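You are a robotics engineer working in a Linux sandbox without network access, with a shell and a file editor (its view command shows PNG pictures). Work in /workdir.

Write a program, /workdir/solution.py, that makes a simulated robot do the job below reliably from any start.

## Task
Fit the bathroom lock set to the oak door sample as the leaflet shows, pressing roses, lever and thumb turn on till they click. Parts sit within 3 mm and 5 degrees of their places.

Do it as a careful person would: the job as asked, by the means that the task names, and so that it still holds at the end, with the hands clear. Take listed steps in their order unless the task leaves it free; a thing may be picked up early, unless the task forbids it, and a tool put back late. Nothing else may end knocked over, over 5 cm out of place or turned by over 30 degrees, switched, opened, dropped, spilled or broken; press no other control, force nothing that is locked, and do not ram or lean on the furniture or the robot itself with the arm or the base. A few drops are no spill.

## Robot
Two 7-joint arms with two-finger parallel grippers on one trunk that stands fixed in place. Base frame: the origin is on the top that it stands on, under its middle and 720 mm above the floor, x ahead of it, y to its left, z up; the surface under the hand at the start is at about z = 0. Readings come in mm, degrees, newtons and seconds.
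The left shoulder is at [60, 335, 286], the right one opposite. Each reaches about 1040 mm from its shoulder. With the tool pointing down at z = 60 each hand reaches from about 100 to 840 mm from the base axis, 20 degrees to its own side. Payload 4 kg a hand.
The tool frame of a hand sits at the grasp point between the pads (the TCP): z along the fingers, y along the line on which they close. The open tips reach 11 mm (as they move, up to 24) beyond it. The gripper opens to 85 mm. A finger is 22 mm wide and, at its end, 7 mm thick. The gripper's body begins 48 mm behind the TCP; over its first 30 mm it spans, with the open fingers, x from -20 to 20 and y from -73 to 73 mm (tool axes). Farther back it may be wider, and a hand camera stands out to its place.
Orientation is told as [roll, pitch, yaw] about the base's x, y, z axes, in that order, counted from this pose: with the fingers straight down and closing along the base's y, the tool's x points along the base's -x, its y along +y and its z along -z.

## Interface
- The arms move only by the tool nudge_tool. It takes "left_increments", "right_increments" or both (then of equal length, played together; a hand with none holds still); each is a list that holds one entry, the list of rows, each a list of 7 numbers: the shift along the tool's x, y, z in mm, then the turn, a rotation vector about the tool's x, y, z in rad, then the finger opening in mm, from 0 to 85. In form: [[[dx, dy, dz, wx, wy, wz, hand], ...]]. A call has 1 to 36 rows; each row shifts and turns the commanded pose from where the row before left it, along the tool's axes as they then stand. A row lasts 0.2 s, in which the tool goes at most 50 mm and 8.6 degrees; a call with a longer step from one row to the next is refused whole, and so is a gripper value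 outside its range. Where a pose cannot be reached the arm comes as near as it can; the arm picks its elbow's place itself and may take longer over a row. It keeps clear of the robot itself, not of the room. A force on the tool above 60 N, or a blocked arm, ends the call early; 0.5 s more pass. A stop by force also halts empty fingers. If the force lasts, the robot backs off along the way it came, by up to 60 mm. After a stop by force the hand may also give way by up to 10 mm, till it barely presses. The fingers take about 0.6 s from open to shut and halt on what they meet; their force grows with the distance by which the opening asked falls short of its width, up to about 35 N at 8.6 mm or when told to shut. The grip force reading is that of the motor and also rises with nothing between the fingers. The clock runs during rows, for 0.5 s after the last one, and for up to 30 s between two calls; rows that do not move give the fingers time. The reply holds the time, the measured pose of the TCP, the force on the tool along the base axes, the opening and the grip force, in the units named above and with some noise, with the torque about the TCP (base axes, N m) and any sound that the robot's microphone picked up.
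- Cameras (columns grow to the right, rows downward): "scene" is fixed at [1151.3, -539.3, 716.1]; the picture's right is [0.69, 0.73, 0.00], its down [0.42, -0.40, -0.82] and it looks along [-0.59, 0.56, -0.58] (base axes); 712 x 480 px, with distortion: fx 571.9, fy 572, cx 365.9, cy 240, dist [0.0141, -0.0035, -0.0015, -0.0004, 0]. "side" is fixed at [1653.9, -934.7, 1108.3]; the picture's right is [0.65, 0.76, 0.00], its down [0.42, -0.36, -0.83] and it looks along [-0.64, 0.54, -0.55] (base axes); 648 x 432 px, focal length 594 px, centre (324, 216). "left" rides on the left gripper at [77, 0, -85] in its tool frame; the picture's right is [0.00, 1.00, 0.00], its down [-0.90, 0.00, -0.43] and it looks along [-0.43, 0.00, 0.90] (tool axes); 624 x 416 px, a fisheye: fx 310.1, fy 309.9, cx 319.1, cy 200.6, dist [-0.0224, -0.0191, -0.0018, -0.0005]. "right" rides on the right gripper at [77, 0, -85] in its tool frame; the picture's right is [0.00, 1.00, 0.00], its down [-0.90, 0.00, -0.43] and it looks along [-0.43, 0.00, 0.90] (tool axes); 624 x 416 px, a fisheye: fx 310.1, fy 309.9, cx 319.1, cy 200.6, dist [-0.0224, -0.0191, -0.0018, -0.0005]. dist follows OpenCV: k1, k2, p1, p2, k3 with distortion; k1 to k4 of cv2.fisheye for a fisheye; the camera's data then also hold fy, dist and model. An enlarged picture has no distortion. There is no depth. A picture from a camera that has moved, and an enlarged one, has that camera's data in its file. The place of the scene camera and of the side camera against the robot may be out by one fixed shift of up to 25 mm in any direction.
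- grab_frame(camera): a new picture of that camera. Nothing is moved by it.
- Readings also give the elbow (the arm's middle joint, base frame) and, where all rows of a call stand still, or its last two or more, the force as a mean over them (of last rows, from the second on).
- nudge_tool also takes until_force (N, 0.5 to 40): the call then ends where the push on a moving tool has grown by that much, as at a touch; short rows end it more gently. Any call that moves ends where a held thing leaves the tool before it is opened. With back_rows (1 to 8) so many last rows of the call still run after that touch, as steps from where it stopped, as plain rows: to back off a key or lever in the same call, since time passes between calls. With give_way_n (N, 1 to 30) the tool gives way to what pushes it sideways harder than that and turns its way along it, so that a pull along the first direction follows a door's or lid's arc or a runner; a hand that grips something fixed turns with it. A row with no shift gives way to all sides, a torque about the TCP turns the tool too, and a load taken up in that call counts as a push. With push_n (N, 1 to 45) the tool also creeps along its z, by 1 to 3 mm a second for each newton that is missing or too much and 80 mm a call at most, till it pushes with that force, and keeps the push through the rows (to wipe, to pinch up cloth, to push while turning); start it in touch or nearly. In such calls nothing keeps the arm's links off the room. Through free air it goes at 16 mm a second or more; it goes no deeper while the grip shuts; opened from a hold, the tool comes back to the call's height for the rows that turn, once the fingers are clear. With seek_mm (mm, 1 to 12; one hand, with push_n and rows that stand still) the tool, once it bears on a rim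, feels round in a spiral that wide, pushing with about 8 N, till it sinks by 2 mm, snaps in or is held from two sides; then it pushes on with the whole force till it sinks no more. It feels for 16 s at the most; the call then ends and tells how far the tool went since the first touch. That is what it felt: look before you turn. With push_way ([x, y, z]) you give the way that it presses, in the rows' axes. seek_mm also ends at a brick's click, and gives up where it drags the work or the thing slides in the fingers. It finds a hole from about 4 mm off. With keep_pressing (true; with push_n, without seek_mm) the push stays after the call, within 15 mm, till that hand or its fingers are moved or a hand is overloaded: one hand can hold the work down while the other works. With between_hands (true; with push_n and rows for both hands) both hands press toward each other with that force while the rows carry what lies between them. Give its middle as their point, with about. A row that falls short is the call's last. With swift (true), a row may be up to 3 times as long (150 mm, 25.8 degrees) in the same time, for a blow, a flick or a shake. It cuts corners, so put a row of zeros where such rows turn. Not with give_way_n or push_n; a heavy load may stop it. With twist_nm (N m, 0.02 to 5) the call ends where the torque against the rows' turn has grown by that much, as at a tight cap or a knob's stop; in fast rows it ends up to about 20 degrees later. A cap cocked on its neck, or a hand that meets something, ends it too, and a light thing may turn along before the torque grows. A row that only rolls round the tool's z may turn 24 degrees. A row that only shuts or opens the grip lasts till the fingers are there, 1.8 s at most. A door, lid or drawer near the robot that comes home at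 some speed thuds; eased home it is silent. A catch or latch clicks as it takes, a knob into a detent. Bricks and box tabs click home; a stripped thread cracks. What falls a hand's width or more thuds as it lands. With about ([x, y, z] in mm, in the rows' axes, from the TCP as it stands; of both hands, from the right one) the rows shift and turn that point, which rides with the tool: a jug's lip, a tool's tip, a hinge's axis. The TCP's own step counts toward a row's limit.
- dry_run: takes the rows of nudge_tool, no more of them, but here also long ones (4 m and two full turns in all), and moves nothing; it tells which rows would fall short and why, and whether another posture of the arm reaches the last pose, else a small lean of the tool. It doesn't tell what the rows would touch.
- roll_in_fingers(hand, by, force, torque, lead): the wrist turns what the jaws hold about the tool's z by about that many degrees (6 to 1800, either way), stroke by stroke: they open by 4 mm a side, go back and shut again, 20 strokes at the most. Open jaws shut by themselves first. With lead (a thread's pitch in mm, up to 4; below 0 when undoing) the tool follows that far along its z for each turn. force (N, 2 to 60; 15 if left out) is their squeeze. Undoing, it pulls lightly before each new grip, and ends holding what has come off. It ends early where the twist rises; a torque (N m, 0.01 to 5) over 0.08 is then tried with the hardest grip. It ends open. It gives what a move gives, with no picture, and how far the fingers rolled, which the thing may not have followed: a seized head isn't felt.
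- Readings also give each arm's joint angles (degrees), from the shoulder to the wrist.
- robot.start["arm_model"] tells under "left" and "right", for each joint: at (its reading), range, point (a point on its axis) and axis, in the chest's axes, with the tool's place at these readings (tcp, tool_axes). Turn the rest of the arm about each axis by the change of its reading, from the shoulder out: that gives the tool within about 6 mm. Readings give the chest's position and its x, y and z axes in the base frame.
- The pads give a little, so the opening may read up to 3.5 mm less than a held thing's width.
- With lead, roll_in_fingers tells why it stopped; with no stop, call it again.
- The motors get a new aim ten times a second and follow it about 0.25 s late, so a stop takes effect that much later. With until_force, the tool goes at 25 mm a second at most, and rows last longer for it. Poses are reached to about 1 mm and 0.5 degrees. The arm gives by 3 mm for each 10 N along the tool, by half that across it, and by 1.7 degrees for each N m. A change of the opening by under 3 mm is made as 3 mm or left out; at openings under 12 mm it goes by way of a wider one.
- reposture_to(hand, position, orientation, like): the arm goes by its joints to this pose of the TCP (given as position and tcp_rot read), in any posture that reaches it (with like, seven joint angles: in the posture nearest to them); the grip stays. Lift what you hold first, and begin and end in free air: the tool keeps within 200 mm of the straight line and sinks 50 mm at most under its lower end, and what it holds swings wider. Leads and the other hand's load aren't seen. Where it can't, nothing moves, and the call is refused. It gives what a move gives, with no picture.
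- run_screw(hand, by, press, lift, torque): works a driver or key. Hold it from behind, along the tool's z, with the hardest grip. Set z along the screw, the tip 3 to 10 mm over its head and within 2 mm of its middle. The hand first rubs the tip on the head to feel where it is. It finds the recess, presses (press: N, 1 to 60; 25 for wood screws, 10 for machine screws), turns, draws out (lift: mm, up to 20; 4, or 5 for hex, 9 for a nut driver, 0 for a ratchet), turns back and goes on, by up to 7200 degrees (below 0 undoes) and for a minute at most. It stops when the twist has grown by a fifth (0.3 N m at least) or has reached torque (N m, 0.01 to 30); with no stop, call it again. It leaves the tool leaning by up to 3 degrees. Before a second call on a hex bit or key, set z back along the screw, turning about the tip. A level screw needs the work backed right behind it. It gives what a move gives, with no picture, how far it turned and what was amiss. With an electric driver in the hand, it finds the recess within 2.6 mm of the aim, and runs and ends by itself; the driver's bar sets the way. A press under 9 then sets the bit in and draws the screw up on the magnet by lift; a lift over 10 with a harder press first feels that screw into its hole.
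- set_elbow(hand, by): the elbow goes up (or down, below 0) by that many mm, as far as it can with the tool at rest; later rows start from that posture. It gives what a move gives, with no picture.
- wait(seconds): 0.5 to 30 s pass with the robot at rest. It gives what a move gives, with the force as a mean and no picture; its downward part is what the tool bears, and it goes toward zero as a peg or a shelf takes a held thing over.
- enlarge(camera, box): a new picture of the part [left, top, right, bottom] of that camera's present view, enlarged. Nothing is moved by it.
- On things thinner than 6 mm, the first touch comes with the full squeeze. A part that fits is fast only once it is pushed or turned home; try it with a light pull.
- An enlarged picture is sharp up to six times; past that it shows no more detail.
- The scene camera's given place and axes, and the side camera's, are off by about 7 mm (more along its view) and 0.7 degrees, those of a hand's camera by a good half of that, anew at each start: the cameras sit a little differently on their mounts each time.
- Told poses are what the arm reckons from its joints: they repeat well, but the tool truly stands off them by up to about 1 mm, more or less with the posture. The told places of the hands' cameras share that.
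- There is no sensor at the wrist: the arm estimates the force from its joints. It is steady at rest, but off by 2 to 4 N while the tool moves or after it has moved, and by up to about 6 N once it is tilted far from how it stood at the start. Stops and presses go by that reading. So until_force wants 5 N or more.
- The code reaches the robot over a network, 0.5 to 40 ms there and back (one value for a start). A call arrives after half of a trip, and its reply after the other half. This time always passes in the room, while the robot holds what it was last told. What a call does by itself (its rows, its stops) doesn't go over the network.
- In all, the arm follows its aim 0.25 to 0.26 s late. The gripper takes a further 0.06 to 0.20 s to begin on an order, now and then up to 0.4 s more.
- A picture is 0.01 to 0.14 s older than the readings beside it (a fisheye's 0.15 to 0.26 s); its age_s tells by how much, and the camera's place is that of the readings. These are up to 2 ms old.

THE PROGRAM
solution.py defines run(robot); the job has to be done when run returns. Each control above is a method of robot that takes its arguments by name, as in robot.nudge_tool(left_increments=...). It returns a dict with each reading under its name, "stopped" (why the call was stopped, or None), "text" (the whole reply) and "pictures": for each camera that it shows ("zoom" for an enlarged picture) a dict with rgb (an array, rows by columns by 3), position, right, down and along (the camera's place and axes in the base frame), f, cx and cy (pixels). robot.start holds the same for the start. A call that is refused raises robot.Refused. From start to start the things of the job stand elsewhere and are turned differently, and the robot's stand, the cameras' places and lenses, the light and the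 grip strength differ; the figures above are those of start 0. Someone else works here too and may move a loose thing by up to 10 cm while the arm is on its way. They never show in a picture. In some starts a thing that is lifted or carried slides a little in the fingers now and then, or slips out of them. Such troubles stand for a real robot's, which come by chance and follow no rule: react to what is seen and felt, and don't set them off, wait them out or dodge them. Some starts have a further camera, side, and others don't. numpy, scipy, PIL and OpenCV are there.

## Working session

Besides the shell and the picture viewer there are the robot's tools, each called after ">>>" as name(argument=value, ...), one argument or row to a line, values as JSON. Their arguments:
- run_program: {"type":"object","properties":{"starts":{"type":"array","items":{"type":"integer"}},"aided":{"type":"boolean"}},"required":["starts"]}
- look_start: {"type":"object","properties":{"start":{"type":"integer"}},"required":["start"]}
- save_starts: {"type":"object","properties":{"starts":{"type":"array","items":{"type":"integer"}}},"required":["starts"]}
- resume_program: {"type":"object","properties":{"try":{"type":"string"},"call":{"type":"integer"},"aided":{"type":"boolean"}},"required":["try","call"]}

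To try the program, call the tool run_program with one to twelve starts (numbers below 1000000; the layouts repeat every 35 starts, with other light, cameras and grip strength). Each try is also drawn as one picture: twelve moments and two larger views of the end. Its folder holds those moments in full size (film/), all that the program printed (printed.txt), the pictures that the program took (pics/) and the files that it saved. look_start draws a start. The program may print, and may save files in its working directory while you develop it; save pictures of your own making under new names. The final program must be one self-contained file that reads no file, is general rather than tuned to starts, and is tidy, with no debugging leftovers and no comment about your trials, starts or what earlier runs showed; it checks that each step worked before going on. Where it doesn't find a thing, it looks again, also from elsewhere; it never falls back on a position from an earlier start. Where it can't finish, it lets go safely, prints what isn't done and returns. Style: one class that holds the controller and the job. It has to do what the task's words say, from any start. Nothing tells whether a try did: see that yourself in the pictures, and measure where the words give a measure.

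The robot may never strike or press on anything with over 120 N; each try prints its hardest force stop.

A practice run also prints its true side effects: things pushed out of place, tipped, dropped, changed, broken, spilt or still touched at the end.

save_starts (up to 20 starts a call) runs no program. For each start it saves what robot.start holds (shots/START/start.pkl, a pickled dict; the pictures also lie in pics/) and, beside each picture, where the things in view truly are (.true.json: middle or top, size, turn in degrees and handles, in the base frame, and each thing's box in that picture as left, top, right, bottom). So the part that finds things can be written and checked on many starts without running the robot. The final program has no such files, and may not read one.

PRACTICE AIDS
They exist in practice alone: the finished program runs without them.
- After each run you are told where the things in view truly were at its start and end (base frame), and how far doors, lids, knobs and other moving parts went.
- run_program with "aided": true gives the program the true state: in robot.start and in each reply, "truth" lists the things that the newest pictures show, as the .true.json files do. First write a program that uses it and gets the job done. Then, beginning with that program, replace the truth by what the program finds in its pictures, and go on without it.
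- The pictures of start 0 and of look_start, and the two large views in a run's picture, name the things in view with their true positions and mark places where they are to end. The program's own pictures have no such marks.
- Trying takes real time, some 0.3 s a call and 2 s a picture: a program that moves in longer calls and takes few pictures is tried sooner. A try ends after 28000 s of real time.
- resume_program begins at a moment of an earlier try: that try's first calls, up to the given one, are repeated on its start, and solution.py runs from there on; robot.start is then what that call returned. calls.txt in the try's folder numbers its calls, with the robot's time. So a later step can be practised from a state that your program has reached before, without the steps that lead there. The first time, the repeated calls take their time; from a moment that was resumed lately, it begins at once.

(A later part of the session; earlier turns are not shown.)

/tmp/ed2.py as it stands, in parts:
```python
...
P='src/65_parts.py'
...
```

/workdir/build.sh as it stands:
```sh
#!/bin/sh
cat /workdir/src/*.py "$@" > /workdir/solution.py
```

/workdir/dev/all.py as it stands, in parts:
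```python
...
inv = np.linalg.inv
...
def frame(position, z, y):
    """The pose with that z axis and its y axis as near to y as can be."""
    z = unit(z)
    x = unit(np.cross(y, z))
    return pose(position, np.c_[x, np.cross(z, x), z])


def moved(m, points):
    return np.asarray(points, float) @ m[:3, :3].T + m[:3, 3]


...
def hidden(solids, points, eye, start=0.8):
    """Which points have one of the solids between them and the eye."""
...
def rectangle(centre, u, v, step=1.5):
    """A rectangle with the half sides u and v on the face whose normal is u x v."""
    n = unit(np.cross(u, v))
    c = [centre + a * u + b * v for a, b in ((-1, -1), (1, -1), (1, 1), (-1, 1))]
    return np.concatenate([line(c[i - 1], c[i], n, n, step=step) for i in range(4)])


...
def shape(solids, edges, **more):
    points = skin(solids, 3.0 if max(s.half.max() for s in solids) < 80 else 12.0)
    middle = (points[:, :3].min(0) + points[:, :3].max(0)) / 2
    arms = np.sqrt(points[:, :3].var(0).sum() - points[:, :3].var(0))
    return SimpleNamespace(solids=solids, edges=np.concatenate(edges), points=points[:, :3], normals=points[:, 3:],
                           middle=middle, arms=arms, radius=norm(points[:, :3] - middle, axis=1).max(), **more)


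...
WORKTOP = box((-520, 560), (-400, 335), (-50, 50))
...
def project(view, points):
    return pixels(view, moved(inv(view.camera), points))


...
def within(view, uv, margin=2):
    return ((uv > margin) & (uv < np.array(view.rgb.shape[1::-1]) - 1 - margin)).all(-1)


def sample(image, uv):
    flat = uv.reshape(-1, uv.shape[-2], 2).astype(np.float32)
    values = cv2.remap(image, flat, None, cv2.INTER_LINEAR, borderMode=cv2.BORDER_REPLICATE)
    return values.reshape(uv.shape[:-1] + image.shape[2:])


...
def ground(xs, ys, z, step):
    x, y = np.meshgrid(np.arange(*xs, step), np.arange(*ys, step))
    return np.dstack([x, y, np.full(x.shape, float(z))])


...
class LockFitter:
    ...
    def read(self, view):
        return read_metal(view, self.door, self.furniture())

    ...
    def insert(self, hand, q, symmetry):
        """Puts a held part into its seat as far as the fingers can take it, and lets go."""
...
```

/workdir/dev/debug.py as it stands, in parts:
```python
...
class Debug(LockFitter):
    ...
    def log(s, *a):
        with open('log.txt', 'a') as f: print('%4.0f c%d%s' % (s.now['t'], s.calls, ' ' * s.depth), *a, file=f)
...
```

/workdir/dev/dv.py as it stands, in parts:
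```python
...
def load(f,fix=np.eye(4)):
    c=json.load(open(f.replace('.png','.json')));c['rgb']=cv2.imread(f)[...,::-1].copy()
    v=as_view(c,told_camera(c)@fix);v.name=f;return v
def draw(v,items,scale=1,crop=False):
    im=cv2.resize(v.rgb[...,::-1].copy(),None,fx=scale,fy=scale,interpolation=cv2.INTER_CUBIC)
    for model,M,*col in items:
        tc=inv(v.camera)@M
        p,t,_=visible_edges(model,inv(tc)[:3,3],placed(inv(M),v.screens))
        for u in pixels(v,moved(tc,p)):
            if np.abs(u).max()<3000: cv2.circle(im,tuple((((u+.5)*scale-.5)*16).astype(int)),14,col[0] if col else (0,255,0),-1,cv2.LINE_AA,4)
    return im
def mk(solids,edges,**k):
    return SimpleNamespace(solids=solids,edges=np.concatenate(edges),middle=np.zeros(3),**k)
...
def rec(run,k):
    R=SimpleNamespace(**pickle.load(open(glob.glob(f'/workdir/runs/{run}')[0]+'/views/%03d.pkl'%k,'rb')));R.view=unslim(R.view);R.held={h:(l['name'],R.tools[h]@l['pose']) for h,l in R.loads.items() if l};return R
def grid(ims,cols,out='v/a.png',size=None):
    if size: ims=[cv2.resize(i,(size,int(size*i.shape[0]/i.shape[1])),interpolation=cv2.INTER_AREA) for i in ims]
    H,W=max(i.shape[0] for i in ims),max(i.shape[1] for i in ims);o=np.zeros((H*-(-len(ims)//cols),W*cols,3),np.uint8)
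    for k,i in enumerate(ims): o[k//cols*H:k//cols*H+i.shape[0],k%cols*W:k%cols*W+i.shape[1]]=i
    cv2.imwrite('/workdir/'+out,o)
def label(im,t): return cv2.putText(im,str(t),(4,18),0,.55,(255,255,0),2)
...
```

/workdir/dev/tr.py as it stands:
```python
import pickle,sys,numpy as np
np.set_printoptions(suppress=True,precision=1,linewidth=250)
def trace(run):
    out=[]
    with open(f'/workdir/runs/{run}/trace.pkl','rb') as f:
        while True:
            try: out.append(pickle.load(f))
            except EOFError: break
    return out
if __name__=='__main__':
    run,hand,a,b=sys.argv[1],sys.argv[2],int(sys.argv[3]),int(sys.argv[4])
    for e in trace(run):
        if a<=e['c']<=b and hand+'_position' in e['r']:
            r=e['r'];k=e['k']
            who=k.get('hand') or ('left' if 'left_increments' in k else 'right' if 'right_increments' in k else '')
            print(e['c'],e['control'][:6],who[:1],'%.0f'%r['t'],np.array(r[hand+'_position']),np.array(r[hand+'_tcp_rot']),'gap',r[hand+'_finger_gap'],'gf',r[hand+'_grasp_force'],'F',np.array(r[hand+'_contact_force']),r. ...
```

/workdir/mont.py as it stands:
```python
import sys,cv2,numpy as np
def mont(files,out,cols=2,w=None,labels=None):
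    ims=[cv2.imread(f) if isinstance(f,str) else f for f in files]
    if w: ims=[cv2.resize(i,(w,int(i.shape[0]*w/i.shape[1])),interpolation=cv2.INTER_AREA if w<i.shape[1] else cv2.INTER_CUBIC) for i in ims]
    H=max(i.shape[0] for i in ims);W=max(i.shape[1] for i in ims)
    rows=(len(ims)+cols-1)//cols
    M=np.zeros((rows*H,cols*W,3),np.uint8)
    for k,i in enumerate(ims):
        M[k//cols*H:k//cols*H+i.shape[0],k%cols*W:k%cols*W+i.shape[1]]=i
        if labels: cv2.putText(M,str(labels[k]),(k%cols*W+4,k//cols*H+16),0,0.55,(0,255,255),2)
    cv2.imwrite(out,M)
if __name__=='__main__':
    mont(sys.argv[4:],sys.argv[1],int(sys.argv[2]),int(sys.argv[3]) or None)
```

```bash
cd /workdir && export OMP_NUM_THREADS=1 OPENBLAS_NUM_THREADS=1 && ./build.sh && cat dev/dv.py | head -70; cat dev/show.py; cat src/60_look.py
```

```text
import json,glob,sys,time,pickle,os
sys.path.insert(0,'/workdir')
exec(compile(''.join(open(_f).read() for _f in sorted(glob.glob('/workdir/src/*.py'))),'/workdir/dev/all.py','exec'));open('/workdir/dev/all.py','w').write(''.join(open(_f).read() for _f in sorted(glob.glob('/workdir/src/*.py'))))
from mont import mont
np.set_printoptions(suppress=True,precision=2,linewidth=200)
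def load(f,fix=np.eye(4)):
    c=json.load(open(f.replace('.png','.json')));c['rgb']=cv2.imread(f)[...,::-1].copy()
    v=as_view(c,told_camera(c)@fix);v.name=f;return v
def draw(v,items,scale=1,crop=False):
    im=cv2.resize(v.rgb[...,::-1].copy(),None,fx=scale,fy=scale,interpolation=cv2.INTER_CUBIC)
    for model,M,*col in items:
        tc=inv(v.camera)@M
        p,t,_=visible_edges(model,inv(tc)[:3,3],placed(inv(M),v.screens))
        for u in pixels(v,moved(tc,p)):
            if np.abs(u).max()<3000: cv2.circle(im,tuple((((u+.5)*scale-.5)*16).astype(int)),14,col[0] if col else (0,255,0),-1,cv2.LINE_AA,4)
    return im
def mk(solids,edges,**k):
    return SimpleNamespace(solids=solids,edges=np.concatenate(edges),middle=np.zeros(3),**k)
def dimfit(make,d0,views,place,spread,reaches=(3,1.5,1,.8,.6),dsig=1.5):
    "make(dims)->model; alternates edge search with a joint solve for dims and x"
    names=list(d0);d=np.array([d0[n] for n in names],float);x=np.zeros(len(spread));nx=len(x);nd=len(d)
    sl=np.zeros(2*len(views))
    for reach in reaches:
      for rep in range(2):
        model=make(SimpleNamespace(**dict(zip(names,d))))
        P=lambda x,sl,k: shift(*sl[2*k:2*k+2])@place(x,views[k])
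        prior=np.r_[spread,[dsig]*nd,[v.slack for v in views for _ in 'xy']]**-2.0
        N=np.diag(prior);g=prior*np.r_[x,d-np.array(list(d0.values())),sl];sc=[]
        alts=[]
        for j in range(nd):
            dd=d.copy();dd[j]+=1e-4;alts.append(make(SimpleNamespace(**dict(zip(names,dd)))).edges)
        for k,v in enumerate(views):
            m=P(x,sl,k);e=find_edges(model,v,m,reach)
            if e is None: continue
            rows=(e.planes[:,:,None]*np.c_[e.points,np.ones(len(e.points))][:,None]).reshape(-1,12)
            misses=(rows@m[:3].ravel())[:,None]+e.offsets;soft=max(reach*(.5,.3)[rep],.9*e.pixel)
            votes=e.strength/(1+(misses/soft)**2)**2;b=votes.argmax(1);i=np.arange(len(b));miss,vote=misses[i,b],votes[i,b]
            J=np.zeros((len(b),len(prior)))
            for j in range(nx): J[:,j]=rows@(P(x+1e-3*np.eye(nx)[j],sl,k)-m)[:3].ravel()/1e-3
            E=model.edges[e.index];side=(e.points-E[:,:3])/np.maximum(E[:,12:],1e-9)
            for j in range(nd):
                if len(alts[j])!=len(model.edges): continue
                D=(alts[j][e.index]-E)/1e-4;J[:,nx+j]=(e.planes*((D[:,:3]+side*D[:,12:])@m[:3,:3].T)).sum(1)
            J[:,nx+nd+2*k:nx+nd+2*k+2]=e.planes[:,:2]
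            W=J.T*vote/(1.5*soft)**2;N+=W@J;g+=W@miss;sc.append(vote.mean())
        s=np.linalg.solve(N,g);x-=s[:nx];d-=s[nx:nx+nd];sl-=s[nx+nd:]
    sd=np.sqrt(np.diag(inv(N)))
    print('x',x,'match',np.round(sc,2),'slack',sl)
    print('  '.join('%s=%.2f(%.2f)'%(n,a,b) for n,a,b in zip(names,d,sd[nx:])))
    return x,make(SimpleNamespace(**dict(zip(names,d)))),[P(x,sl,k) for k in range(len(views))]
def truth(st):
    th={}
    for s in (st%35,st%35+35):
        for f in glob.glob(f'/workdir/shots/{s}/pics/*.true.json'):
            for t in json.load(open(f))['things']: th[(t['name'],tuple(t['centre']))]=t
    return [th[k] for k in sorted(th)]
def true_door(st):
    t=[t for t in truth(st) if t['name']=='thin spindle'][0]
    return shift(*t['centre'][:2])@turn(Z,t['yaw'])@shift(325,0)
def unslim(d):
    v=SimpleNamespace(**d);v.rgb=cv2.imdecode(d['rgb'],1);v.blurs={};v.screens=[Solid(*s) for s in d['screens']];return v
DATA={int(f.split('start')[1].split('/')[0]):f for f in sorted(glob.glob('/workdir/runs/0[12][90]_start*/data.pkl'))}
def data(st):
    D=pickle.load(open(DATA[st],'rb'))
    for k in ('cal','survey'): D[k]=[unslim(v) for v in D[k]]
    D['scene']=unslim(D['scene']);D['close']=[(t,p,[unslim(v) for v in vs]) for t,p,vs in D['close']]
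    return SimpleNamespace(**D)
bgr=lambda v:v.rgb[...,::-1].copy()
KIND={'tubular latch':'latch','tubular bolt':'bolt','door rose':'rose','lever handle':'lever','thumb turn':'thumb turn','thick spindle':'thick spindle','thin spindle':'thin spindle'}
def furn(D): return placed(D.door,FIXTURES+LADDER)+placed(D.leaflet,LEAFLET.solids)+MAST+[BEHIND]
# show.py SIZE COLS [-o] run:k,k,k ...   (-o: overlay held part and known parts)
exec(open('/workdir/dev/dv.py').read())
size,cols=map(int,sys.argv[1:3]);ims=[]
for a in sys.argv[3:]:
    if a=='-o': continue
    run,ks=a.split(':')
    for k in ks.split(','):
        R=rec(run.replace('_','_start'),int(k));v=R.view;items=[(shape_of(n),m) for n,m in {**R.parts,**dict(R.held.values())}.items()] if '-o' in sys.argv else []
        s=size/max(v.rgb.shape[:2]);w=SimpleNamespace(**vars(v));w.rgb=cv2.resize(v.rgb,None,fx=s,fy=s,interpolation=cv2.INTER_AREA);w.f=v.f*s;w.centre=(v.centre+.5)*s-.5
        ims.append(label(draw(w,items),run+':'+k))
grid(ims,cols)

    # ------------------------------------------------------------ looking

    def camera_pose(self, camera):
        told = self.tool(camera) @ self.mounts[camera] if camera in HANDS else self.cameras[camera].camera
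        return told @ self.fixes[camera]

    def photo(self, camera, point, radius):
        """An enlarged picture of a ball round the point."""
        whole = self.cameras[camera]
        local = moved(inv(self.camera_pose(camera)), point)
        middle, size = pixels(whole, local), np.array(whole.rgb.shape[1::-1])
        if local[2] < 20 or not within(whole, middle, -40):
            raise Setback(f'the {camera} camera does not face that way')
        half = max(whole.f * np.arctan(radius / norm(local)), 45)
        low, high = np.clip(middle - half, 0, size - 60), np.clip(middle + half, 60, size)
        if camera in HANDS:
            self.call('wait', seconds=0.5)
        picture = self.call('enlarge', camera=camera, box=[int(v) for v in (*low, *high)])['pictures']['zoom']
        view = as_view(picture, told_camera(picture) @ self.fixes[camera])
        view.name, view.slack = camera, 0.4 if camera in HANDS else 2.5
        view.screens = self.columns()
        for hand in HANDS:
            own = placed(self.tool(hand), fingers(round(self.gap(hand))))
            view.screens += own if hand == camera else self.arm_solids(hand, bare=True)
        return view

    def viewpoints(self, hand, point, distances, leans, earlier=(), roll=0, without=(), along=None, keep_clear=(), targets=None):
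        """Costs, postures and tool poses for a clear look at the targets round the point: from another side than the
        earlier views, with the wrist rolled against theirs, and along a given line, as far as these are asked for."""
        sights = [moved(turn(Z, a + 7 * lean) @ turn(Y, lean), -Z) for lean in leans for a in range(0, 360, 45 if lean else 360)]
        eyes = np.array([point - d * s for s in sights for d in distances])
        targets = point + 22 * np.array([X, -X, Y, -Y, 0.3 * Z]) if targets is None else targets
        other = self.arm_solids(OTHER[hand]) + list(keep_clear)
        blockers = self.furniture() + self.things(*without) + self.arm_solids(OTHER[hand], bare=True)
        targets = np.r_[targets[distance(blockers, targets) > 1], [point]]
        blind = np.array([6 * hidden(blockers, targets, eye).mean() for eye in eyes])
        for view in earlier:
            blind += 6 * ramp(unit(point - eyes) @ unit(point - view.camera[:3, 3]), np.cos(0.7), np.cos(0.35))
        if along is not None:
            blind += 6 * (1 - np.abs(unit(point - eyes) @ along))
        mount = self.mounts[hand] @ self.fixes[hand]
        tools = np.array([frame(eye, point - eye, X + 0.1 * Y) @ turn(Z, a) @ turn(X, -11) @ inv(mount)
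                          for eye in eyes for a in range(0, 360, 45)])
        behind_fingers = hidden(fingers(round(self.gap(hand))), carried(inv(tools), targets).reshape(-1, 3), mount[:3, 3])
        cost = np.repeat(blind, 8) + 12 * behind_fingers.reshape(len(tools), -1).mean(1)
        for view in earlier:
            cost += roll * np.clip((tools @ mount)[:, :3, 0] @ view.camera[:3, 0], 0.3, 1)
        usable = self.hand_room(hand, tools, other) > self.margin
        if not usable.any():
            return []
        q, effort = self.postures(hand, tools[usable], other)
        best = sorted(zip(effort + cost[usable], q, tools[usable]), key=rating)[:40]
        return [(cost + self.detour(hand, q), q, tool) for cost, q, tool in best if np.isfinite(cost)]

    def face(self, hand, point, distances, leans, **wishes):
        for _, q, tool in sorted(self.viewpoints(hand, point, distances, leans, **wishes), key=rating)[:8]:
            with suppress(Refusal):
                return self.travel(hand, q, tool)
        raise Setback(f'the {hand} hand finds no place to look from')

    def look(self, hand, point, radius, distances, leans, **wishes):
        self.face(hand, point, distances, leans, **wishes)
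        return self.photo(hand, point, radius)

    def find_door(self):
        """Finds the door sample roughly from afar, and confirms it with a hand's camera."""
        views = list(self.cameras.values())
        for hand in ('right', 'left', 'right'):
            self.door = find_station(views)
            self.parts = {name: self.door @ m for name, m in SPINDLE_RACK.items()}
            view = self.look(hand, moved(self.door, (0, 40, 40)), 380, (400, 450), (0, 20, 35))
            door, match = fit_pose(STATION, [view], find_station([view], self.door), (9, 9, 4, 0.5, 0.5, 2), (12, 6, 3, 2))
            if match > 0.3:
                self.door = door
                return view
            self.rest(hand)
            pictures = {name: self.call('grab_frame', camera=name)['pictures'][name] for name in self.cameras}
            views = [view] + [as_view(p, told_camera(p)) for p in pictures.values()]
        raise Setback('the door sample is nowhere to be seen')

    def calibrate(self, hand, views):
        """Finds how the hand's camera really sits, from looks at the door with the wrist turned."""
        self.rest(OTHER[hand])
        own = []
        for leans in ((0, 15), (40,), (30, 45), (20, 40)):
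            own.append(self.look(hand, moved(self.door, (0, 50, 55)), 135, (250, 290), leans, earlier=own, roll=4))
        views += own
        door = shift(*self.door[:2, 3]) @ turn(Z, heading_of(self.door))

        def place(x, view):
            return inv(view.camera @ twist(x[6:12] if view.name == 'left' else x[12:])) @ door @ twist(x[:6])

        x, match = fit(STATION, views, place, [6, 6, 0.7, 0.1, 0.1, 1.5] + 2 * [4, 4, 4, 0.5, 0.5, 0.5], (10, 6, 3, 1.5, 1, 0.7))
        if match < 0.25:
            raise Setback(f'the {hand} camera does not agree with itself')
        self.door = door @ twist(x[:6])
        for name, fix in zip(HANDS, (twist(x[6:12]), twist(x[12:]))):
            self.fixes[name] = self.fixes[name] @ fix
            for view in views:
                view.camera = view.camera @ fix if view.name == name else view.camera
        return match
```

```bash
cd /workdir && export OMP_NUM_THREADS=1 OPENBLAS_NUM_THREADS=1 && grep -n "def rec" -A8 dev/*.py | head -14; cat > dev/t49.py <<'EOF'
exec(open('/workdir/dev/dv.py').read())
ims=[]
for run,ks in (('043_start69',range(96,103)),('043_start75',(46,47,48,49,50,51,52))):
  for k in ks:
    R=rec(run,k);v=R.view;s=330/max(v.rgb.shape[:2]);w=SimpleNamespace(**vars(v));w.rgb=cv2.resize(v.rgb,None,fx=s,fy=s,interpolation=cv2.INTER_AREA);w.f=v.f*s;w.centre=(v.centre+.5)*s-.5;w.screens=[]
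    top=mk([],[rectangle(np.r_[WORKTOP.frame[:2,3],0],WORKTOP.half[0]*X,WORKTOP.half[1]*Y,8)])
    ims.append(label(draw(w,[(top,R.door)]),'%s:%d'%(run[-2:],k)))
grid(ims,4)
EOF
python3 dev/t49.py
```

```text
dev/all.py:206:def rectangle(centre, u, v, step=1.5):
dev/all.py-207-    """A rectangle with the half sides u and v on the face whose normal is u x v."""
dev/all.py-208-    n = unit(np.cross(u, v))
dev/all.py-209-    c = [centre + a * u + b * v for a, b in ((-1, -1), (1, -1), (1, 1), (-1, 1))]
dev/all.py-210-    return np.concatenate([line(c[i - 1], c[i], n, n, step=step) for i in range(4)])
dev/all.py-211-
dev/all.py-212-
dev/all.py-213-def edges_of(s, step=1.5):
dev/all.py-214-    inner = s.half - s.fillet
--
dev/all.py:2269:    def recover(self, name):
dev/all.py-2270-        """After a setback: takes empty hands out of the way, lays down a part that is badly held, looks at the seat."""
dev/all.py-2271-        for hand in sorted(HANDS, key=lambda h: bool(self.loads[h])):
dev/all.py-2272-            with suppress(*TROUBLES):
```

View /workdir/v/a.png

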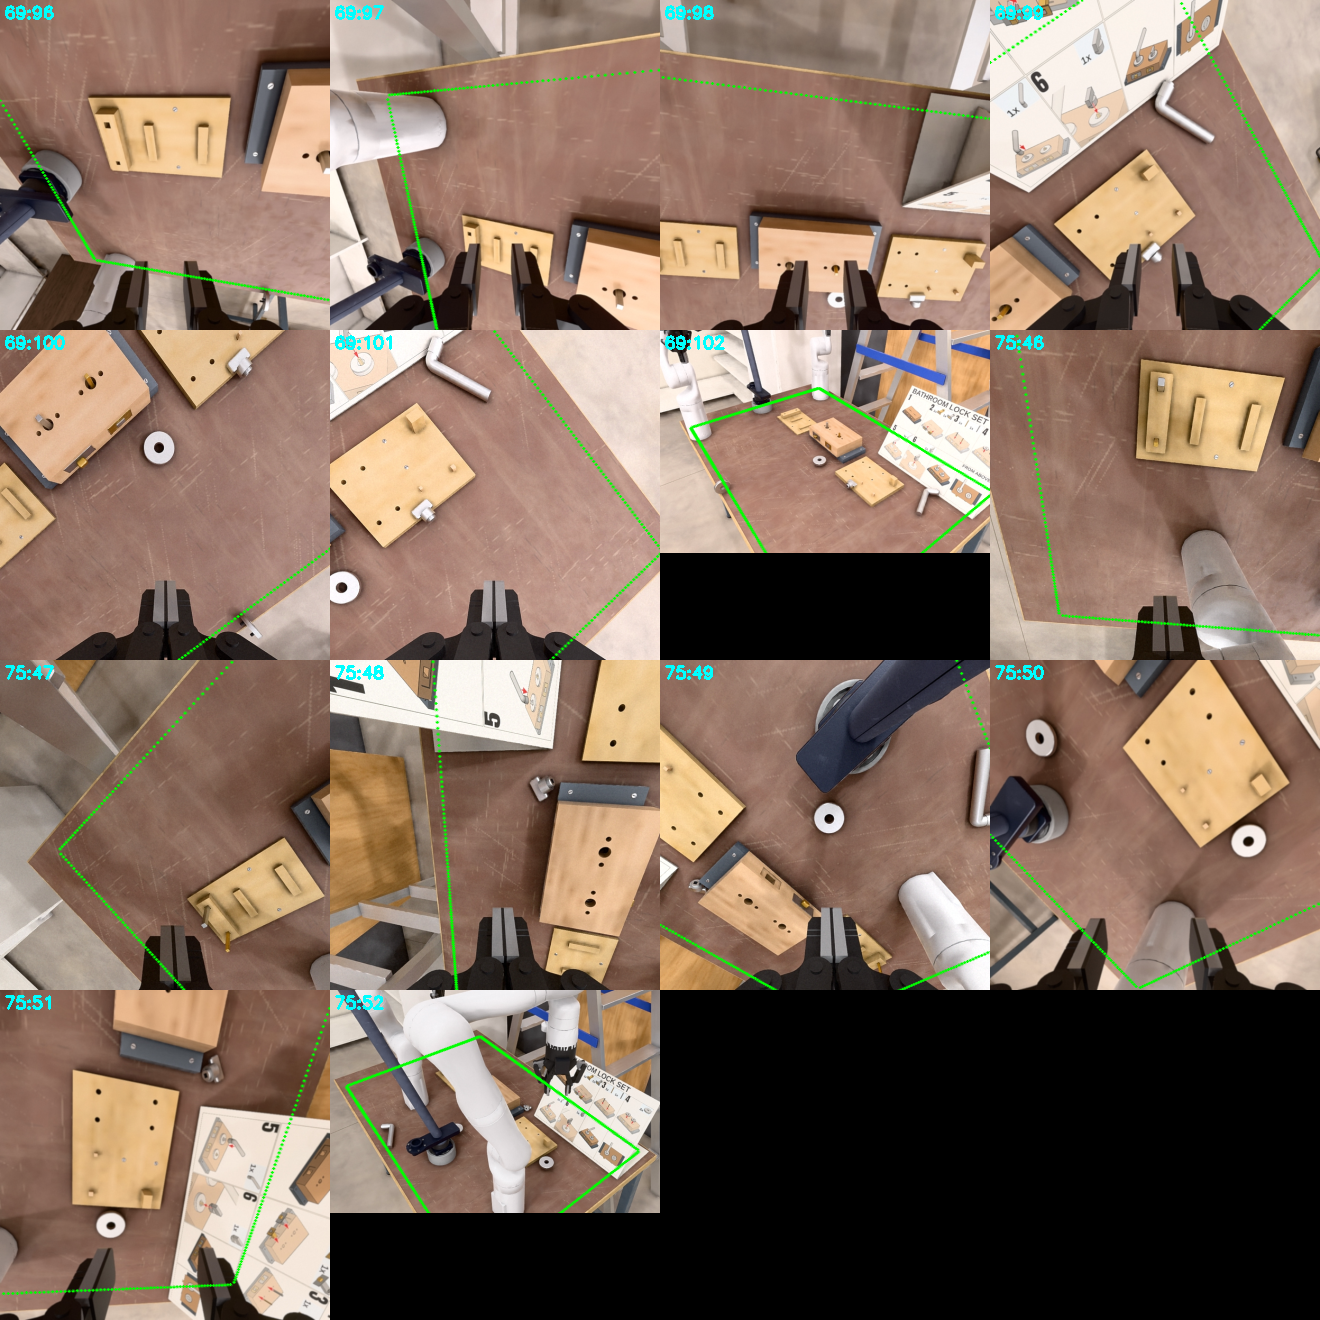

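```bash
cd /workdir && for r in 037_start53 038_start38 043_start63 043_start64 043_start69 043_start59 043_start66; do echo "== $r"; grep -v 'slide_in\|REFUSED\|feel\|survey\|locate\|plan_pick\|spindle_top' runs/$r/log.txt | awk '/grip .* rose/{p=1} /fit_part second/{p=0} p' | cut -c1-135 | grep -v "fit_part\|  pick "; done
```

```text
== 037_start53
 674 c339   grip right first rose  gap 50.7
 688 c349   check_load right  sup 99/330 35/213 change [-0.1  0.   0.   0.6  0.   0. ] gap 50.7 
 688 c349  find_lugs right v70-71 
 712 c358    check_load right  sup 216/332 154/244 change [ 1.4  0.1  0.1  0.2 -0.2  0. ] gap 50.7 
 719 c363    check_load right  sup 213/332 157/246 change [-0.2  0.  -0.1  0.   0.1  0. ] gap 50.7 
 725 c364   align right first rose v72-75 
 740 c373  insert right v72-75 
 766 c382      > nudge_tool snap | 19 (right hand): the force on the tool changed by as much as was asked
 769 c384  push first rose  left 0.8
 823 c398   grip left second rose  gap 51.1
 834 c404  put_down left  
 860 c419   grip right second rose  gap 51.4
 862 c420     > LOST nudge_tool None the second rose has slipped out of the fingers
 862 c420  !! pick second rose the second rose has slipped out of the fingers
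 888 c434   grip right second rose  gap 50.3
 904 c444   check_load right  sup 70/318 26/206 change [ 0.   0.4  0.6 -0.1  0.3  0. ] gap 50.3 
 904 c444  find_lugs right v85-86 
 924 c452    check_load right  sup 188/314 150/235 change [ 0.2  0.9  0.4 -0.2 -0.3  0. ] gap 50.3 
 932 c457    check_load right  sup 190/316 142/224 change [ 0.1 -0.3  0.  -0.   0.1  0. ] gap 50.3 
 937 c458   align right second rose v87-90 
 938 c459     > LOST nudge_tool None the second rose has slipped out of the fingers
 940 c461  !! insert right the second rose has slipped out of the fingers
 958 c470   in_seat second rose  shown 0.64
 958 c470  examine second rose v91-92  [9.1 2.2 0.2] 
 970 c477   grip left second rose  gap 52.2
 982 c484   check_load left  sup 161/332 39/211 change [-0.4 -0.7  0.4 -0.3  0.1  0. ] gap 52.2 
 982 c484  find_lugs left v94-95 
1002 c492    check_load left  sup 207/334 104/191 change [-0.4  1.3 -0.   0.2 -0.1 -0. ] gap 52.2 
1010 c497    check_load left  sup 214/332 107/196 change [-0.   0.2  0.   0.  -0.1 -0. ] gap 52.2 
1016 c498   align left second rose v96-99 
1031 c507  insert left v96-99 
1051 c514      > nudge_tool snap |  15 (left hand): the force on the tool changed by as much as was asked
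1053 c516  push second rose  left -0.0
== 038_start38
 486 c255   grip right first rose  gap 52.0
 500 c265   check_load right  sup 80/339 79/210 change [-1.4 -0.1 -0.1  0.  -0.5  0. ] gap 52.0 
 500 c265  find_lugs right v48-49 
 511 c267     > LOST reposture_to thud the first rose has slipped out of the fingers
 511 c267  !! insert right the first rose has slipped out of the fingers
 604 c309   grip right first rose  gap 51.2
 621 c318   check_load right  sup 72/329 38/214 change [-1.4 -0.1  0.1 -0.1 -0.6 -0. ] gap 51.2 
 621 c318  find_lugs right v62-63 
 646 c329    check_load right  sup 184/321 107/220 change [ 0.7 -0.2 -0.  -0.   0.2 -0. ] gap 50.5 
 646 c329   !! align right first rose it has shifted in the fingers
 653 c331  !! insert right it has shifted in the fingers
 663 c335     > LOST reposture_to thud the first rose has slipped out of the fingers
 663 c335  !! find_lugs right the first rose has slipped out of the fingers
 735 c370   grip right first rose  gap 50.8
 739 c372  !! hand_over right the hands find no place to meet
 757 c382   check_load right  sup 87/197 56/322 change [-0.5 -0.  -0.5 -0.7  0.9  0.4] gap 50.8 
 768 c386   grip left first rose  gap 52.0
 770 c388  hand_over right v76-77 
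 789 c396   check_load left  sup 149/330 48/213 change [-1.3 -1.3 -0.1  0.5 -0.5  0. ] gap 52.0 
 789 c396  find_lugs left v78-79 
 811 c405    check_load left  sup 191/339 160/264 change [ 0.4  1.  -0.3  0.  -0.2  0. ] gap 52.0 
 819 c410    check_load left  sup 183/339 157/263 change [ 0.1  0.2 -0.1  0.   0.   0. ] gap 52.0 
 824 c411   align left first rose v80-83 
 838 c420  insert left v80-83 
 858 c428      > nudge_tool snap |  12 (left hand): the force on the tool changed by as much as was asked
 860 c430  push first rose  left 0.3
 885 c443   grip left second rose  gap 52.0
 886 c444     > LOST nudge_tool None the second rose has slipped out of the fingers
 886 c444  !! pick second rose the second rose has slipped out of the fingers
 912 c458   grip left second rose  gap 51.5
 926 c468   check_load left  sup 151/336 51/214 change [ 0.3 -0.6 -0.1  0.   0.4 -0. ] gap 51.5 
 926 c468  find_lugs left v90-91 
 953 c477    check_load left  sup 194/342 104/202 change [-0.9  0.6  0.2  0.2 -0.3 -0. ] gap 51.5 
 962 c482    check_load left  sup 182/342 104/198 change [ 0.1 -0.  -0.4  0.  -0.  -0. ] gap 51.5 
 967 c483   align left second rose v92-95 
 982 c492  insert left v92-95 
1002 c500      > nudge_tool snap |  13 (left hand): the force on the tool changed by as much as was asked
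1004 c502  push second rose  left 0.2
== 043_start63
 488 c254   grip right first rose  gap 51.3
 502 c261   check_load right  sup 120/322 27/214 change [-0.2  0.1  0.5  0.3  0.1  0. ] gap 51.3 
 502 c261  find_lugs right v50-51 
 524 c270    check_load right  sup 188/321 101/210 change [ 1.9 -0.1  0.4 -0.   0.1 -0. ] gap 50.8 
 524 c270   !! align right first rose it has shifted in the fingers
 531 c272  !! insert right it has shifted in the fingers
 549 c283   check_load right  sup 150/306 21/213 change [-1.2 -0.1  0.8 -0.  -3.8 -0. ] gap 50.4 
 549 c283  find_lugs right v54-55 
 572 c291    check_load right  sup 144/287 102/194 change [-1.2 -0.2  2.6 -0.  -6.7 -0. ] gap 49.9 
 572 c291   !! align right first rose it has shifted in the fingers
 579 c293  !! insert right it has shifted in the fingers
 596 c301   check_load right  sup 108/286 54/214 change [-0.3 -0.  -0.5  0.   0.1  0. ] gap 49.9 
 596 c301  find_lugs right v58-59 
 619 c310    check_load right  sup 149/285 102/196 change [ 0.4 -0.   0.4 -0.  -0.1 -0. ] gap 49.9 
 626 c315    check_load right  sup 147/288 110/191 change [-0.1  0.1  0.  -0.1  0.  -0. ] gap 49.9 
 631 c316   align right first rose v60-63 
 641 c322      > nudge_tool snap | 14 (right hand): the force on the tool changed by as much as was asked
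 643 c324  insert right v60-63 
 670 c340   grip right second rose  gap 51.9
 685 c349   check_load right  sup 135/315 14/203 change [ 0.2  0.6  0.2 -0.7 -4.8 -0.2] gap 51.9 
 685 c349  find_lugs right v67-68 
 708 c359    check_load right  sup 178/320 131/248 change [ 0.7 -0.4  1.1  0.   0.1  0. ] gap 51.7 
 716 c364    check_load right  sup 172/320 130/253 change [ 0.2 -0.  -0.3 -0.   0.  -0. ] gap 51.7 
 722 c365   align right second rose v69-72 
 734 c371       > nudge_tool  | row 3 (right hand): it sank and bears again, or is held from two sides
 734 c371    seek right   went [-1.9  1.9 -3.1] F [2.  0.5 1.1]
 743 c374       > nudge_tool  | row 3 (right hand): it sank and bears again, or is held from two sides
 743 c374    seek right   went [-0.3 -1.5  0.1] F [1.9 0.7 0.7]
 747 c378  !! insert right it stops 5 mm short
 765 c388   check_load right  sup 182/298 31/208 change [ -2.    0.5  -1.6  -0.4 -12.3  -0.1] gap 51.7 
 765 c388  find_lugs right v73-74 
 778 c391     > LOST reposture_to thud the second rose has slipped out of the fingers
 778 c391  !! insert right the second rose has slipped out of the fingers
 850 c426   grip right second rose  gap 51.9
 869 c436   check_load right  sup 171/340 29/214 change [ 0.9  0.3  0.3 -0.2  0.3  0. ] gap 51.9 
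 869 c436  find_lugs right v85-86 
 890 c444    check_load right  sup 217/336 195/275 change [-0.4  0.1  0.6  0.3  0.3 -0. ] gap 51.9 
 898 c449    check_load right  sup 207/339 184/274 change [-0.1 -0.3 -0.1  0.1 -0.  -0. ] gap 51.9 
 904 c450   align right second rose v87-90 
 919 c459  insert right v87-90 
 936 c466      > nudge_tool snap | 16 (right hand): the force on the tool changed by as much as was asked
 938 c468  push second rose  left 0.6
== 043_start64
 496 c253   grip left first rose  gap 51.8
 503 c256     > LOST reposture_to None the first rose has slipped out of the fingers
 503 c256  !! put_down left the first rose has slipped out of the fingers
 584 c292   grip right first rose  gap 51.5
 600 c299   check_load right  sup 216/339 45/214 change [ 0.8  0.   0.2 -0.9  0.2 -0. ] gap 51.5 
 600 c299  find_lugs right v58-59 
 612 c301     > LOST reposture_to thud the first rose has slipped out of the fingers
 612 c301  !! insert right the first rose has slipped out of the fingers
 685 c336   grip left first rose  gap 50.6
 702 c347   check_load left  sup 98/201 58/321 change [ 0.7 -0.2  1.9 -0.1  0.3 -0.2] gap 50.6 
 713 c351   grip right first rose  gap 51.8
 716 c353  hand_over left v70-71 
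 737 c364   check_load right  sup 120/331 38/211 change [ 0.1  0.8  0.1 -0.   0.4  0. ] gap 51.8 
 737 c364  find_lugs right v72-73 
 759 c373    check_load right  sup 201/331 120/203 change [ 0.6 -0.2  0.  -0.2 -0.4  0. ] gap 51.8 
 767 c378    check_load right  sup 190/331 121/203 change [ 0.1  0.   0.   0.   0.  -0. ] gap 51.8 
 772 c379   align right first rose v74-77 
 788 c388  insert right v74-77 
 813 c397      > nudge_tool snap | 17 (right hand): the force on the tool changed by as much as was asked
 815 c399  push first rose  left -0.8
 838 c413   grip right second rose  gap 51.8
 852 c420   check_load right  sup 140/332 53/213 change [0.4 0.7 0.2 0.1 0.3 0. ] gap 51.8 
 852 c420  find_lugs right v81-82 
 875 c429    check_load right  sup 183/331 101/205 change [ 1.2 -0.3  0.2  0.  -0.3 -0. ] gap 50.9 
 875 c429   !! align right second rose it has shifted in the fingers
 882 c431  !! insert right it has shifted in the fingers
 898 c439   check_load right  sup 139/319 45/213 change [-0.7  0.8  0.1  0.   0.4  0. ] gap 50.9 
 898 c439  find_lugs right v85-86 
 921 c449    check_load right  sup 178/329 106/207 change [ 0.6 -0.8 -0.2  0.  -0.3 -0. ] gap 50.9 
 930 c454    check_load right  sup 167/329 98/207 change [ 0.2 -0.   0.1  0.   0.1 -0. ] gap 50.9 
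 936 c455   align right second rose v87-90 
 952 c464  insert right v87-90 
 977 c474      > nudge_tool snap | None
 980 c476  push second rose  left -1.0
== 043_start69
 879 c434   grip right first rose  gap 51.5
 892 c441   check_load right  sup 136/340 25/214 change [-0.2 -0.1 -0.1 -0.  -0.4  0. ] gap 51.5 
 892 c441  find_lugs right v88-89 
 917 c450    check_load right  sup 223/334 132/283 change [ 1.1  0.6 -0.2 -0.1  0.2 -0. ] gap 51.5 
 925 c455    check_load right  sup 204/327 137/276 change [-0.3  0.2  0.1 -0.   0.1 -0. ] gap 51.2 
 925 c455   !! align right first rose it has shifted in the fingers
 932 c457  !! insert right it has shifted in the fingers
 951 c466   check_load right  sup 127/331 41/213 change [-0.4 -0.6  0.1  0.  -0.2  0. ] gap 51.2 
 951 c466  find_lugs right v94-95 
 966 c468     > LOST reposture_to thud the first rose has slipped out of the fingers
 966 c468  !! insert right the first rose has slipped out of the fingers
1031 c503   grip right first rose  gap 50.9
1047 c510   check_load right  sup 179/331 25/214 change [1.3 0.2 0.1 0.  0.  0. ] gap 50.9 
1047 c510  find_lugs right v106-107 
1069 c519    check_load right  sup 207/331 159/282 change [-0.3  0.2 -0.2 -0.   0.2  0. ] gap 50.9 
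1075 c524    check_load right  sup 200/332 155/281 change [ 0.1 -0.1 -0.   0.   0.  -0. ] gap 50.9 
1080 c525   align right first rose v108-111 
1090 c531      > nudge_tool snap | 13 (right hand): the force on the tool changed by as much as was asked
1092 c533  insert right v108-111 
1178 c579   in_seat second rose  shown 0.02
1178 c579  examine second rose v125-126 False
1248 c619   in_seat second rose  shown 0.03
1248 c619  examine second rose v138-139 False
1332 c665   in_seat second rose  shown 0.02
1332 c665  examine second rose v153-154 False
1465 c733  !! drag second rose the fingers cannot get at the second rose
1489 c740  !! drag second rose the fingers cannot get at the second rose
1513 c747  !! drag second rose the fingers cannot get at the second rose
1536 c754  !! drag second rose the fingers cannot get at the second rose
1560 c761  !! drag second rose the fingers cannot get at the second rose
1584 c768  !! drag second rose the fingers cannot get at the second rose
1608 c775  !! drag second rose the fingers cannot get at the second rose
1631 c782  !! drag second rose the fingers cannot get at the second rose
== 043_start59
 500 c254   grip left first rose  gap 51.5
 512 c261   check_load left  sup 100/333 78/214 change [ 1.  -0.7 -0.3 -0.7  0.2 -0. ] gap 51.5 
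 512 c261  find_lugs left v48-49 
 536 c269    check_load left  sup 216/339 79/176 change [-0.1  0.7  0.3  0.  -0.2  0. ] gap 51.5 
 544 c274    check_load left  sup 205/339 94/186 change [ 0.3 -0.  -0.3  0.   0.1 -0. ] gap 51.5 
 550 c275   align left first rose v50-53 
 559 c281      > nudge_tool snap |  10 (left hand): the force on the tool changed by as much as was asked
 561 c283  insert left v50-53 
 587 c297   grip left second rose  gap 51.5
 601 c307   check_load left  sup 195/337 39/213 change [-0.6  0.6 -0.  -0.3 -0.2  0.1] gap 51.5 
 601 c307  find_lugs left v57-58 
 622 c316    check_load left  sup 223/335 103/196 change [-0.  -0.6  0.2 -0.1  0.1  0. ] gap 51.1 
 622 c316   !! align left second rose it has shifted in the fingers
 628 c318  !! insert left it has shifted in the fingers
 644 c326   check_load left  sup 183/335 79/214 change [-0.   0.5 -0.1  0.  -0.3 -0. ] gap 51.1 
 644 c326  find_lugs left v61-62 
 663 c334    check_load left  sup 218/335 94/213 change [-0.5 -0.6  0.3  0.   0.1 -0. ] gap 51.1 
 671 c339    check_load left  sup 206/333 99/213 change [ 0.1  0.2 -0.5  0.  -0.  -0. ] gap 51.1 
 677 c340   align left second rose v63-66 
 692 c349  insert left v63-66 
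 715 c357      > nudge_tool snap |  17 (left hand): the force on the tool changed by as much as was asked
 717 c359  push second rose  left -0.1
== 043_start66
 615 c301   grip right first rose  gap 50.8
 633 c311   check_load right  sup 144/294 28/214 change [-0.9  0.   0.5  0.1 -0.8  0. ] gap 50.8 
 633 c311  find_lugs right v60-61 
 652 c319    check_load right  sup 128/287 98/201 change [-0.3  0.1  0.5  0.1 -3.6  0. ] gap 50.3 
 652 c319   !! align right first rose it has shifted in the fingers
 659 c321  !! insert right it has shifted in the fingers
 675 c329   check_load right  sup 166/287 21/213 change [-0.3 -0.  -0.1  0.  -0.1  0. ] gap 50.3 
 675 c329  find_lugs right v64-65 
 696 c337    check_load right  sup 131/288 94/201 change [ 0.3  0.  -0.   0.   0.1  0. ] gap 50.3 
 704 c342    check_load right  sup 126/288 98/199 change [ 0.2 -0.1  0.   0.   0.   0. ] gap 50.3 
 709 c343   align right first rose v66-69 
 724 c352  insert right v66-69 
 744 c359      > nudge_tool snap | 15 (right hand): the force on the tool changed by as much as was asked
 746 c361  push first rose  left 0.1
 767 c374   grip right second rose  gap 52.0
 782 c383   check_load right  sup 196/337 40/213 change [-0.9 -0.3  0.1  0.  -0.3  0. ] gap 52.0 
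 782 c383  find_lugs right v73-74 
 806 c392    check_load right  sup 171/332 138/267 change [ 1.7  1.1  0.1 -0.   0.4 -0. ] gap 52.0 
 814 c397    check_load right  sup 175/333 128/263 change [-0.3 -0.1 -0.  -0.   0.1  0. ] gap 52.0 
 820 c398   align right second rose v75-78 
 830 c404      > nudge_tool snap | 14 (right hand): the force on the tool changed by as much as was asked
 833 c406  insert right v75-78 
```

```bash
cd /workdir && cat > dev/t50.py <<'EOF'
exec(open('/workdir/dev/dv.py').read())
import re
sys.path.insert(0,'/workdir/dev')
from tr import trace
for d in sorted(glob.glob('/workdir/runs/03[0178]_*')+glob.glob('/workdir/runs/043_*')+glob.glob('/workdir/runs/02[4-9]_*')):
    if not os.path.exists(d+'/trace.pkl'): continue
    L=open(d+'/log.txt').read().split('\n');run=d.split('/')[-1];T={e['c']:e for e in trace(run)}
    try: door=pickle.load(open(sorted(glob.glob(d+'/views/*.pkl'))[-1],'rb'))['door']
    except Exception: continue
    g=None;pend=None
    for l in L:
        m=re.match(r'\s*(\d+) c(\d+)\s+(.*)',l)
        if not m: continue
        t,c,s=int(m[1]),int(m[2]),m[3]
        if s.startswith('grip'): g=(t,c,s.split()[1],' '.join(s.split()[2:-2]))
        if 'LOST' in s and g:
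            p=[T[k]['r'][g[2]+'_position'] for k in range(c-3,c) if k in T and g[2]+'_position' in T[k]['r']][-1]
            if p[2]>100: pend=(g[3],moved(inv(door),p).round(),t-g[0])
        if pend and s.startswith('survey'):
            f=re.findall(r'(%s ?)(\[[^\]]*\])'%('(?:first r|second )' if 'rose' in pend[0] else pend[0][:7]),s)
            print(run,*pend,'->',' '.join(x[1] for x in f));pend=None
        if pend and s.startswith('grip'): pend=None
EOF
python3 dev/t50.py
```

```text
Traceback (most recent call last):
  File "/workdir/dev/t50.py", line 7, in <module>
    L=open(d+'/log.txt').read().split('\n');run=d.split('/')[-1];T={e['c']:e for e in trace(run)}
      ~~~~^^^^^^^^^^^^^^
FileNotFoundError: [Errno 2] No such file or directory: '/workdir/runs/028_start11/log.txt'
```

```bash
cd /workdir && sed -i "s#if not os.path.exists(d+'/trace.pkl'): continue#if not (os.path.exists(d+'/trace.pkl') and os.path.exists(d+'/log.txt')): continue#" dev/t50.py && python3 dev/t50.py
```

```text
030_start20 first rose [-123. -110.  131.] 4 -> [-116. -130.    8.] [195.  70.  12.]
030_start23 first rose [  22. -129.  283.] 21 -> [ 76. -84.   9.] [404. -69.   8.]
030_start23 second rose [234. -76. 179.] 8 -> [284. 149.  30.]
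031_start28 first rose [ 262. -176.  132.] 5 -> [ 230. -174.    8.] [-31. -48.   8.]
031_start28 lever [257. -16. 236.] 9 -> [ 234. -294.   13.]
031_start31 thick spindle [-323.   65.  196.] 3 -> 
031_start32 thick spindle [-325.   65.  196.] 4 -> [-183.   95.   10.]
037_start53 bolt [-210.  -30.  135.] 4 -> [-85. -52.  12.]
037_start53 thick spindle [-326.   65.  196.] 4 -> [-187.  128.    5.]
037_start53 thumb turn [184. -26. 357.] 14 -> [ 332. -286.    9.]
037_start53 thumb turn [ 331. -287.  127.] 6 -> [ 281. -212.   10.]
037_start58 second rose [400. -69. 127.] 8 -> [  52. -127.    8.]
037_start58 lever [ 378. -181.  238.] 11 -> [ 524. -166.   15.]
038_start38 first rose [ -76. -232.  300.] 25 -> [-27. -85.   8.] [ 13. 161.  11.]
038_start38 first rose [-45.  58. 195.] 59 -> [ -26. -117.   12.] [ 12. 160.   9.]
038_start47 thumb turn [-63. -55. 126.] 2 -> [ -1. -20.  11.]
038_start52 bolt [ -28. -157.  129.] 8 -> [-252.  -89.   13.]
038_start54 lever [189. -91. 211.] 10 -> [ 246. -190.   12.]
038_start55 thumb turn [399.  16. 127.] 5 -> [386.   2.   8.]
043_start63 second rose [-117. -220.  299.] 108 -> [ -39. -171.    7.]
043_start63 lever [ -43. -307.  130.] 3 -> [-107. -336.   14.]
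043_start64 first rose [ 253. -182.  113.] 7 -> [ 49. -85.   9.] [ -74. -181.    8.]
043_start64 first rose [-131. -188.  299.] 28 -> [-62. -38.  10.] [ -75. -181.    8.]
043_start64 lever [259.  53. 142.] 7 -> [ 422. -260.    7.]
043_start64 lever [ 396. -210.  129.] 7 -> [ 481. -142.   16.]
043_start64 lever [  13. -219.  129.] 5 -> [-107. -148.   11.]
043_start66 thumb turn [312. -57. 177.] 8 -> [ 462. -178.   12.]
043_start69 thick spindle [-326.   65.  198.] 3 -> [-202.  131.    3.]
043_start69 thin spindle [-325.   -1.  189.] 8 -> [45. 86. 69.]
043_start69 first rose [ -21. -231.  221.] 87 -> [ 65. -61.   8.]
043_start75 bolt [-339.  155.  127.] 6 -> 
```

```bash
cd /workdir && export OMP_NUM_THREADS=1 OPENBLAS_NUM_THREADS=1 && cat > dev/t51.py <<'EOF'
exec(open('/workdir/dev/dv.py').read())
# top-down rectified mosaics of survey views in the door frame
ims=[]
g=ground((-700,760),(-540,500),0,2.5)
for run,ks in (('043_start69',range(96,103)),('043_start75',range(46,53)),('043_start67',range(10,17)),('043_start57',range(10,17))):
  acc=np.zeros(g.shape[:2]+(3,));w=np.zeros(g.shape[:2])+1e-6
  for k in ks:
    R=rec(run,k);v=R.view;P=moved(R.door,g);uv=project(v,P);ok=within(v,uv)*(moved(inv(v.camera),P)[...,2]>50)
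    ok=ok*~hidden(v.screens,P.reshape(-1,3),v.camera[:3,3]).reshape(ok.shape)*(0.02 if v.name=='scene' else 1)
    acc+=sample(v.rgb,uv)*ok[...,None];w+=ok
  im=np.uint8(acc/w[...,None])[...,::-1].copy()
  o=g[0,0,:2];ax=0 if g[0,1,0]!=g[0,0,0] else 1
  f=lambda x,y:tuple(int(round(a)) for a in ((np.array([x,y])-o)/2.5)[::1 if ax==0 else -1])
  cv2.rectangle(im,f(-560,-430),f(600,370),(0,255,0),1)
  ims.append(label(im,run))
grid(ims,2)
EOF
python3 dev/t51.py
```

```text
(no output)
```

View /workdir/v/a.png

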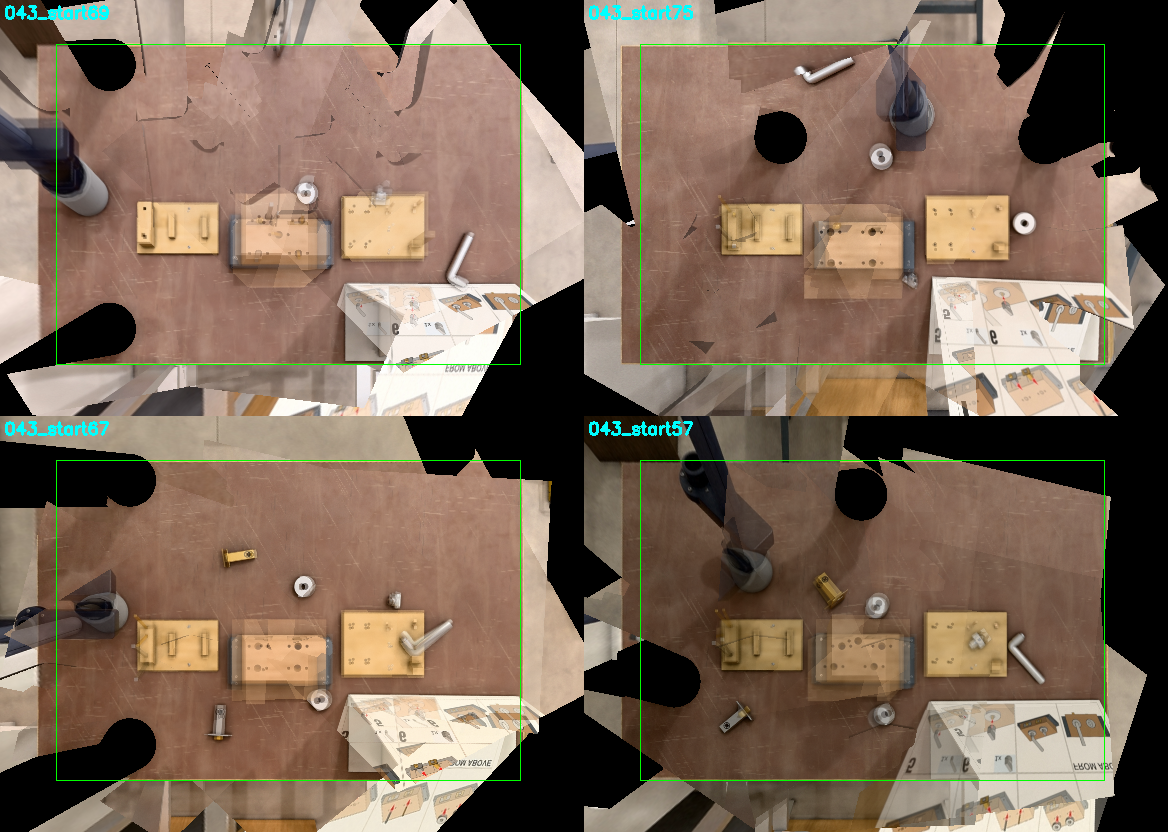

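```bash
cd /workdir && export OMP_NUM_THREADS=1 OPENBLAS_NUM_THREADS=1 && grep -n "WORKTOP\|worktop_grid" src/*.py && sed -n 1,81p src/35_find.py | sed -n 5,14p && grep -n "def sample" -A6 src/30_vision.py && grep -n "def within" -A4 src/30_vision.py && grep -n "def project" -A4 src/30_vision.py
```

```text
src/20_models.py:114:WORKTOP = box((-520, 560), (-400, 335), (-50, 50))
src/40_parts.py:8:def worktop_grid():
src/40_parts.py:9:    return ground(*((c - h, c + h) for c, h in zip(WORKTOP.frame[:2, 3], WORKTOP.half)), 0, 3)
src/40_parts.py:28:    known = (distance([WORKTOP], local) < 0) | on_door
src/40_parts.py:70:    grid = moved(door, worktop_grid())
src/40_parts.py:215:    feet = worktop_grid().reshape(-1, 3)
src/50_robot.py:134:        inside = (WORKTOP.half - np.abs(poses[:, :3, 3] - WORKTOP.frame[:3, 3]))[:, :2].min(1)
def ramp(value, low, high):
    return np.clip((value - low) / (high - low), 0, 1)


def ground(xs, ys, z, step):
    x, y = np.meshgrid(np.arange(*xs, step), np.arange(*ys, step))
    return np.dstack([x, y, np.full(x.shape, float(z))])


def log_colours(view):
36:def sample(image, uv):
37-    flat = uv.reshape(-1, uv.shape[-2], 2).astype(np.float32)
38-    values = cv2.remap(image, flat, None, cv2.INTER_LINEAR, borderMode=cv2.BORDER_REPLICATE)
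39-    return values.reshape(uv.shape[:-1] + image.shape[2:])
40-
41-
42-def smoothed(view, level):
32:def within(view, uv, margin=2):
33-    return ((uv > margin) & (uv < np.array(view.rgb.shape[1::-1]) - 1 - margin)).all(-1)
34-
35-
36-def sample(image, uv):
24:def project(view, points):
25-    return pixels(view, moved(inv(view.camera), points))
26-
27-
28-def rays(view, uv):
```

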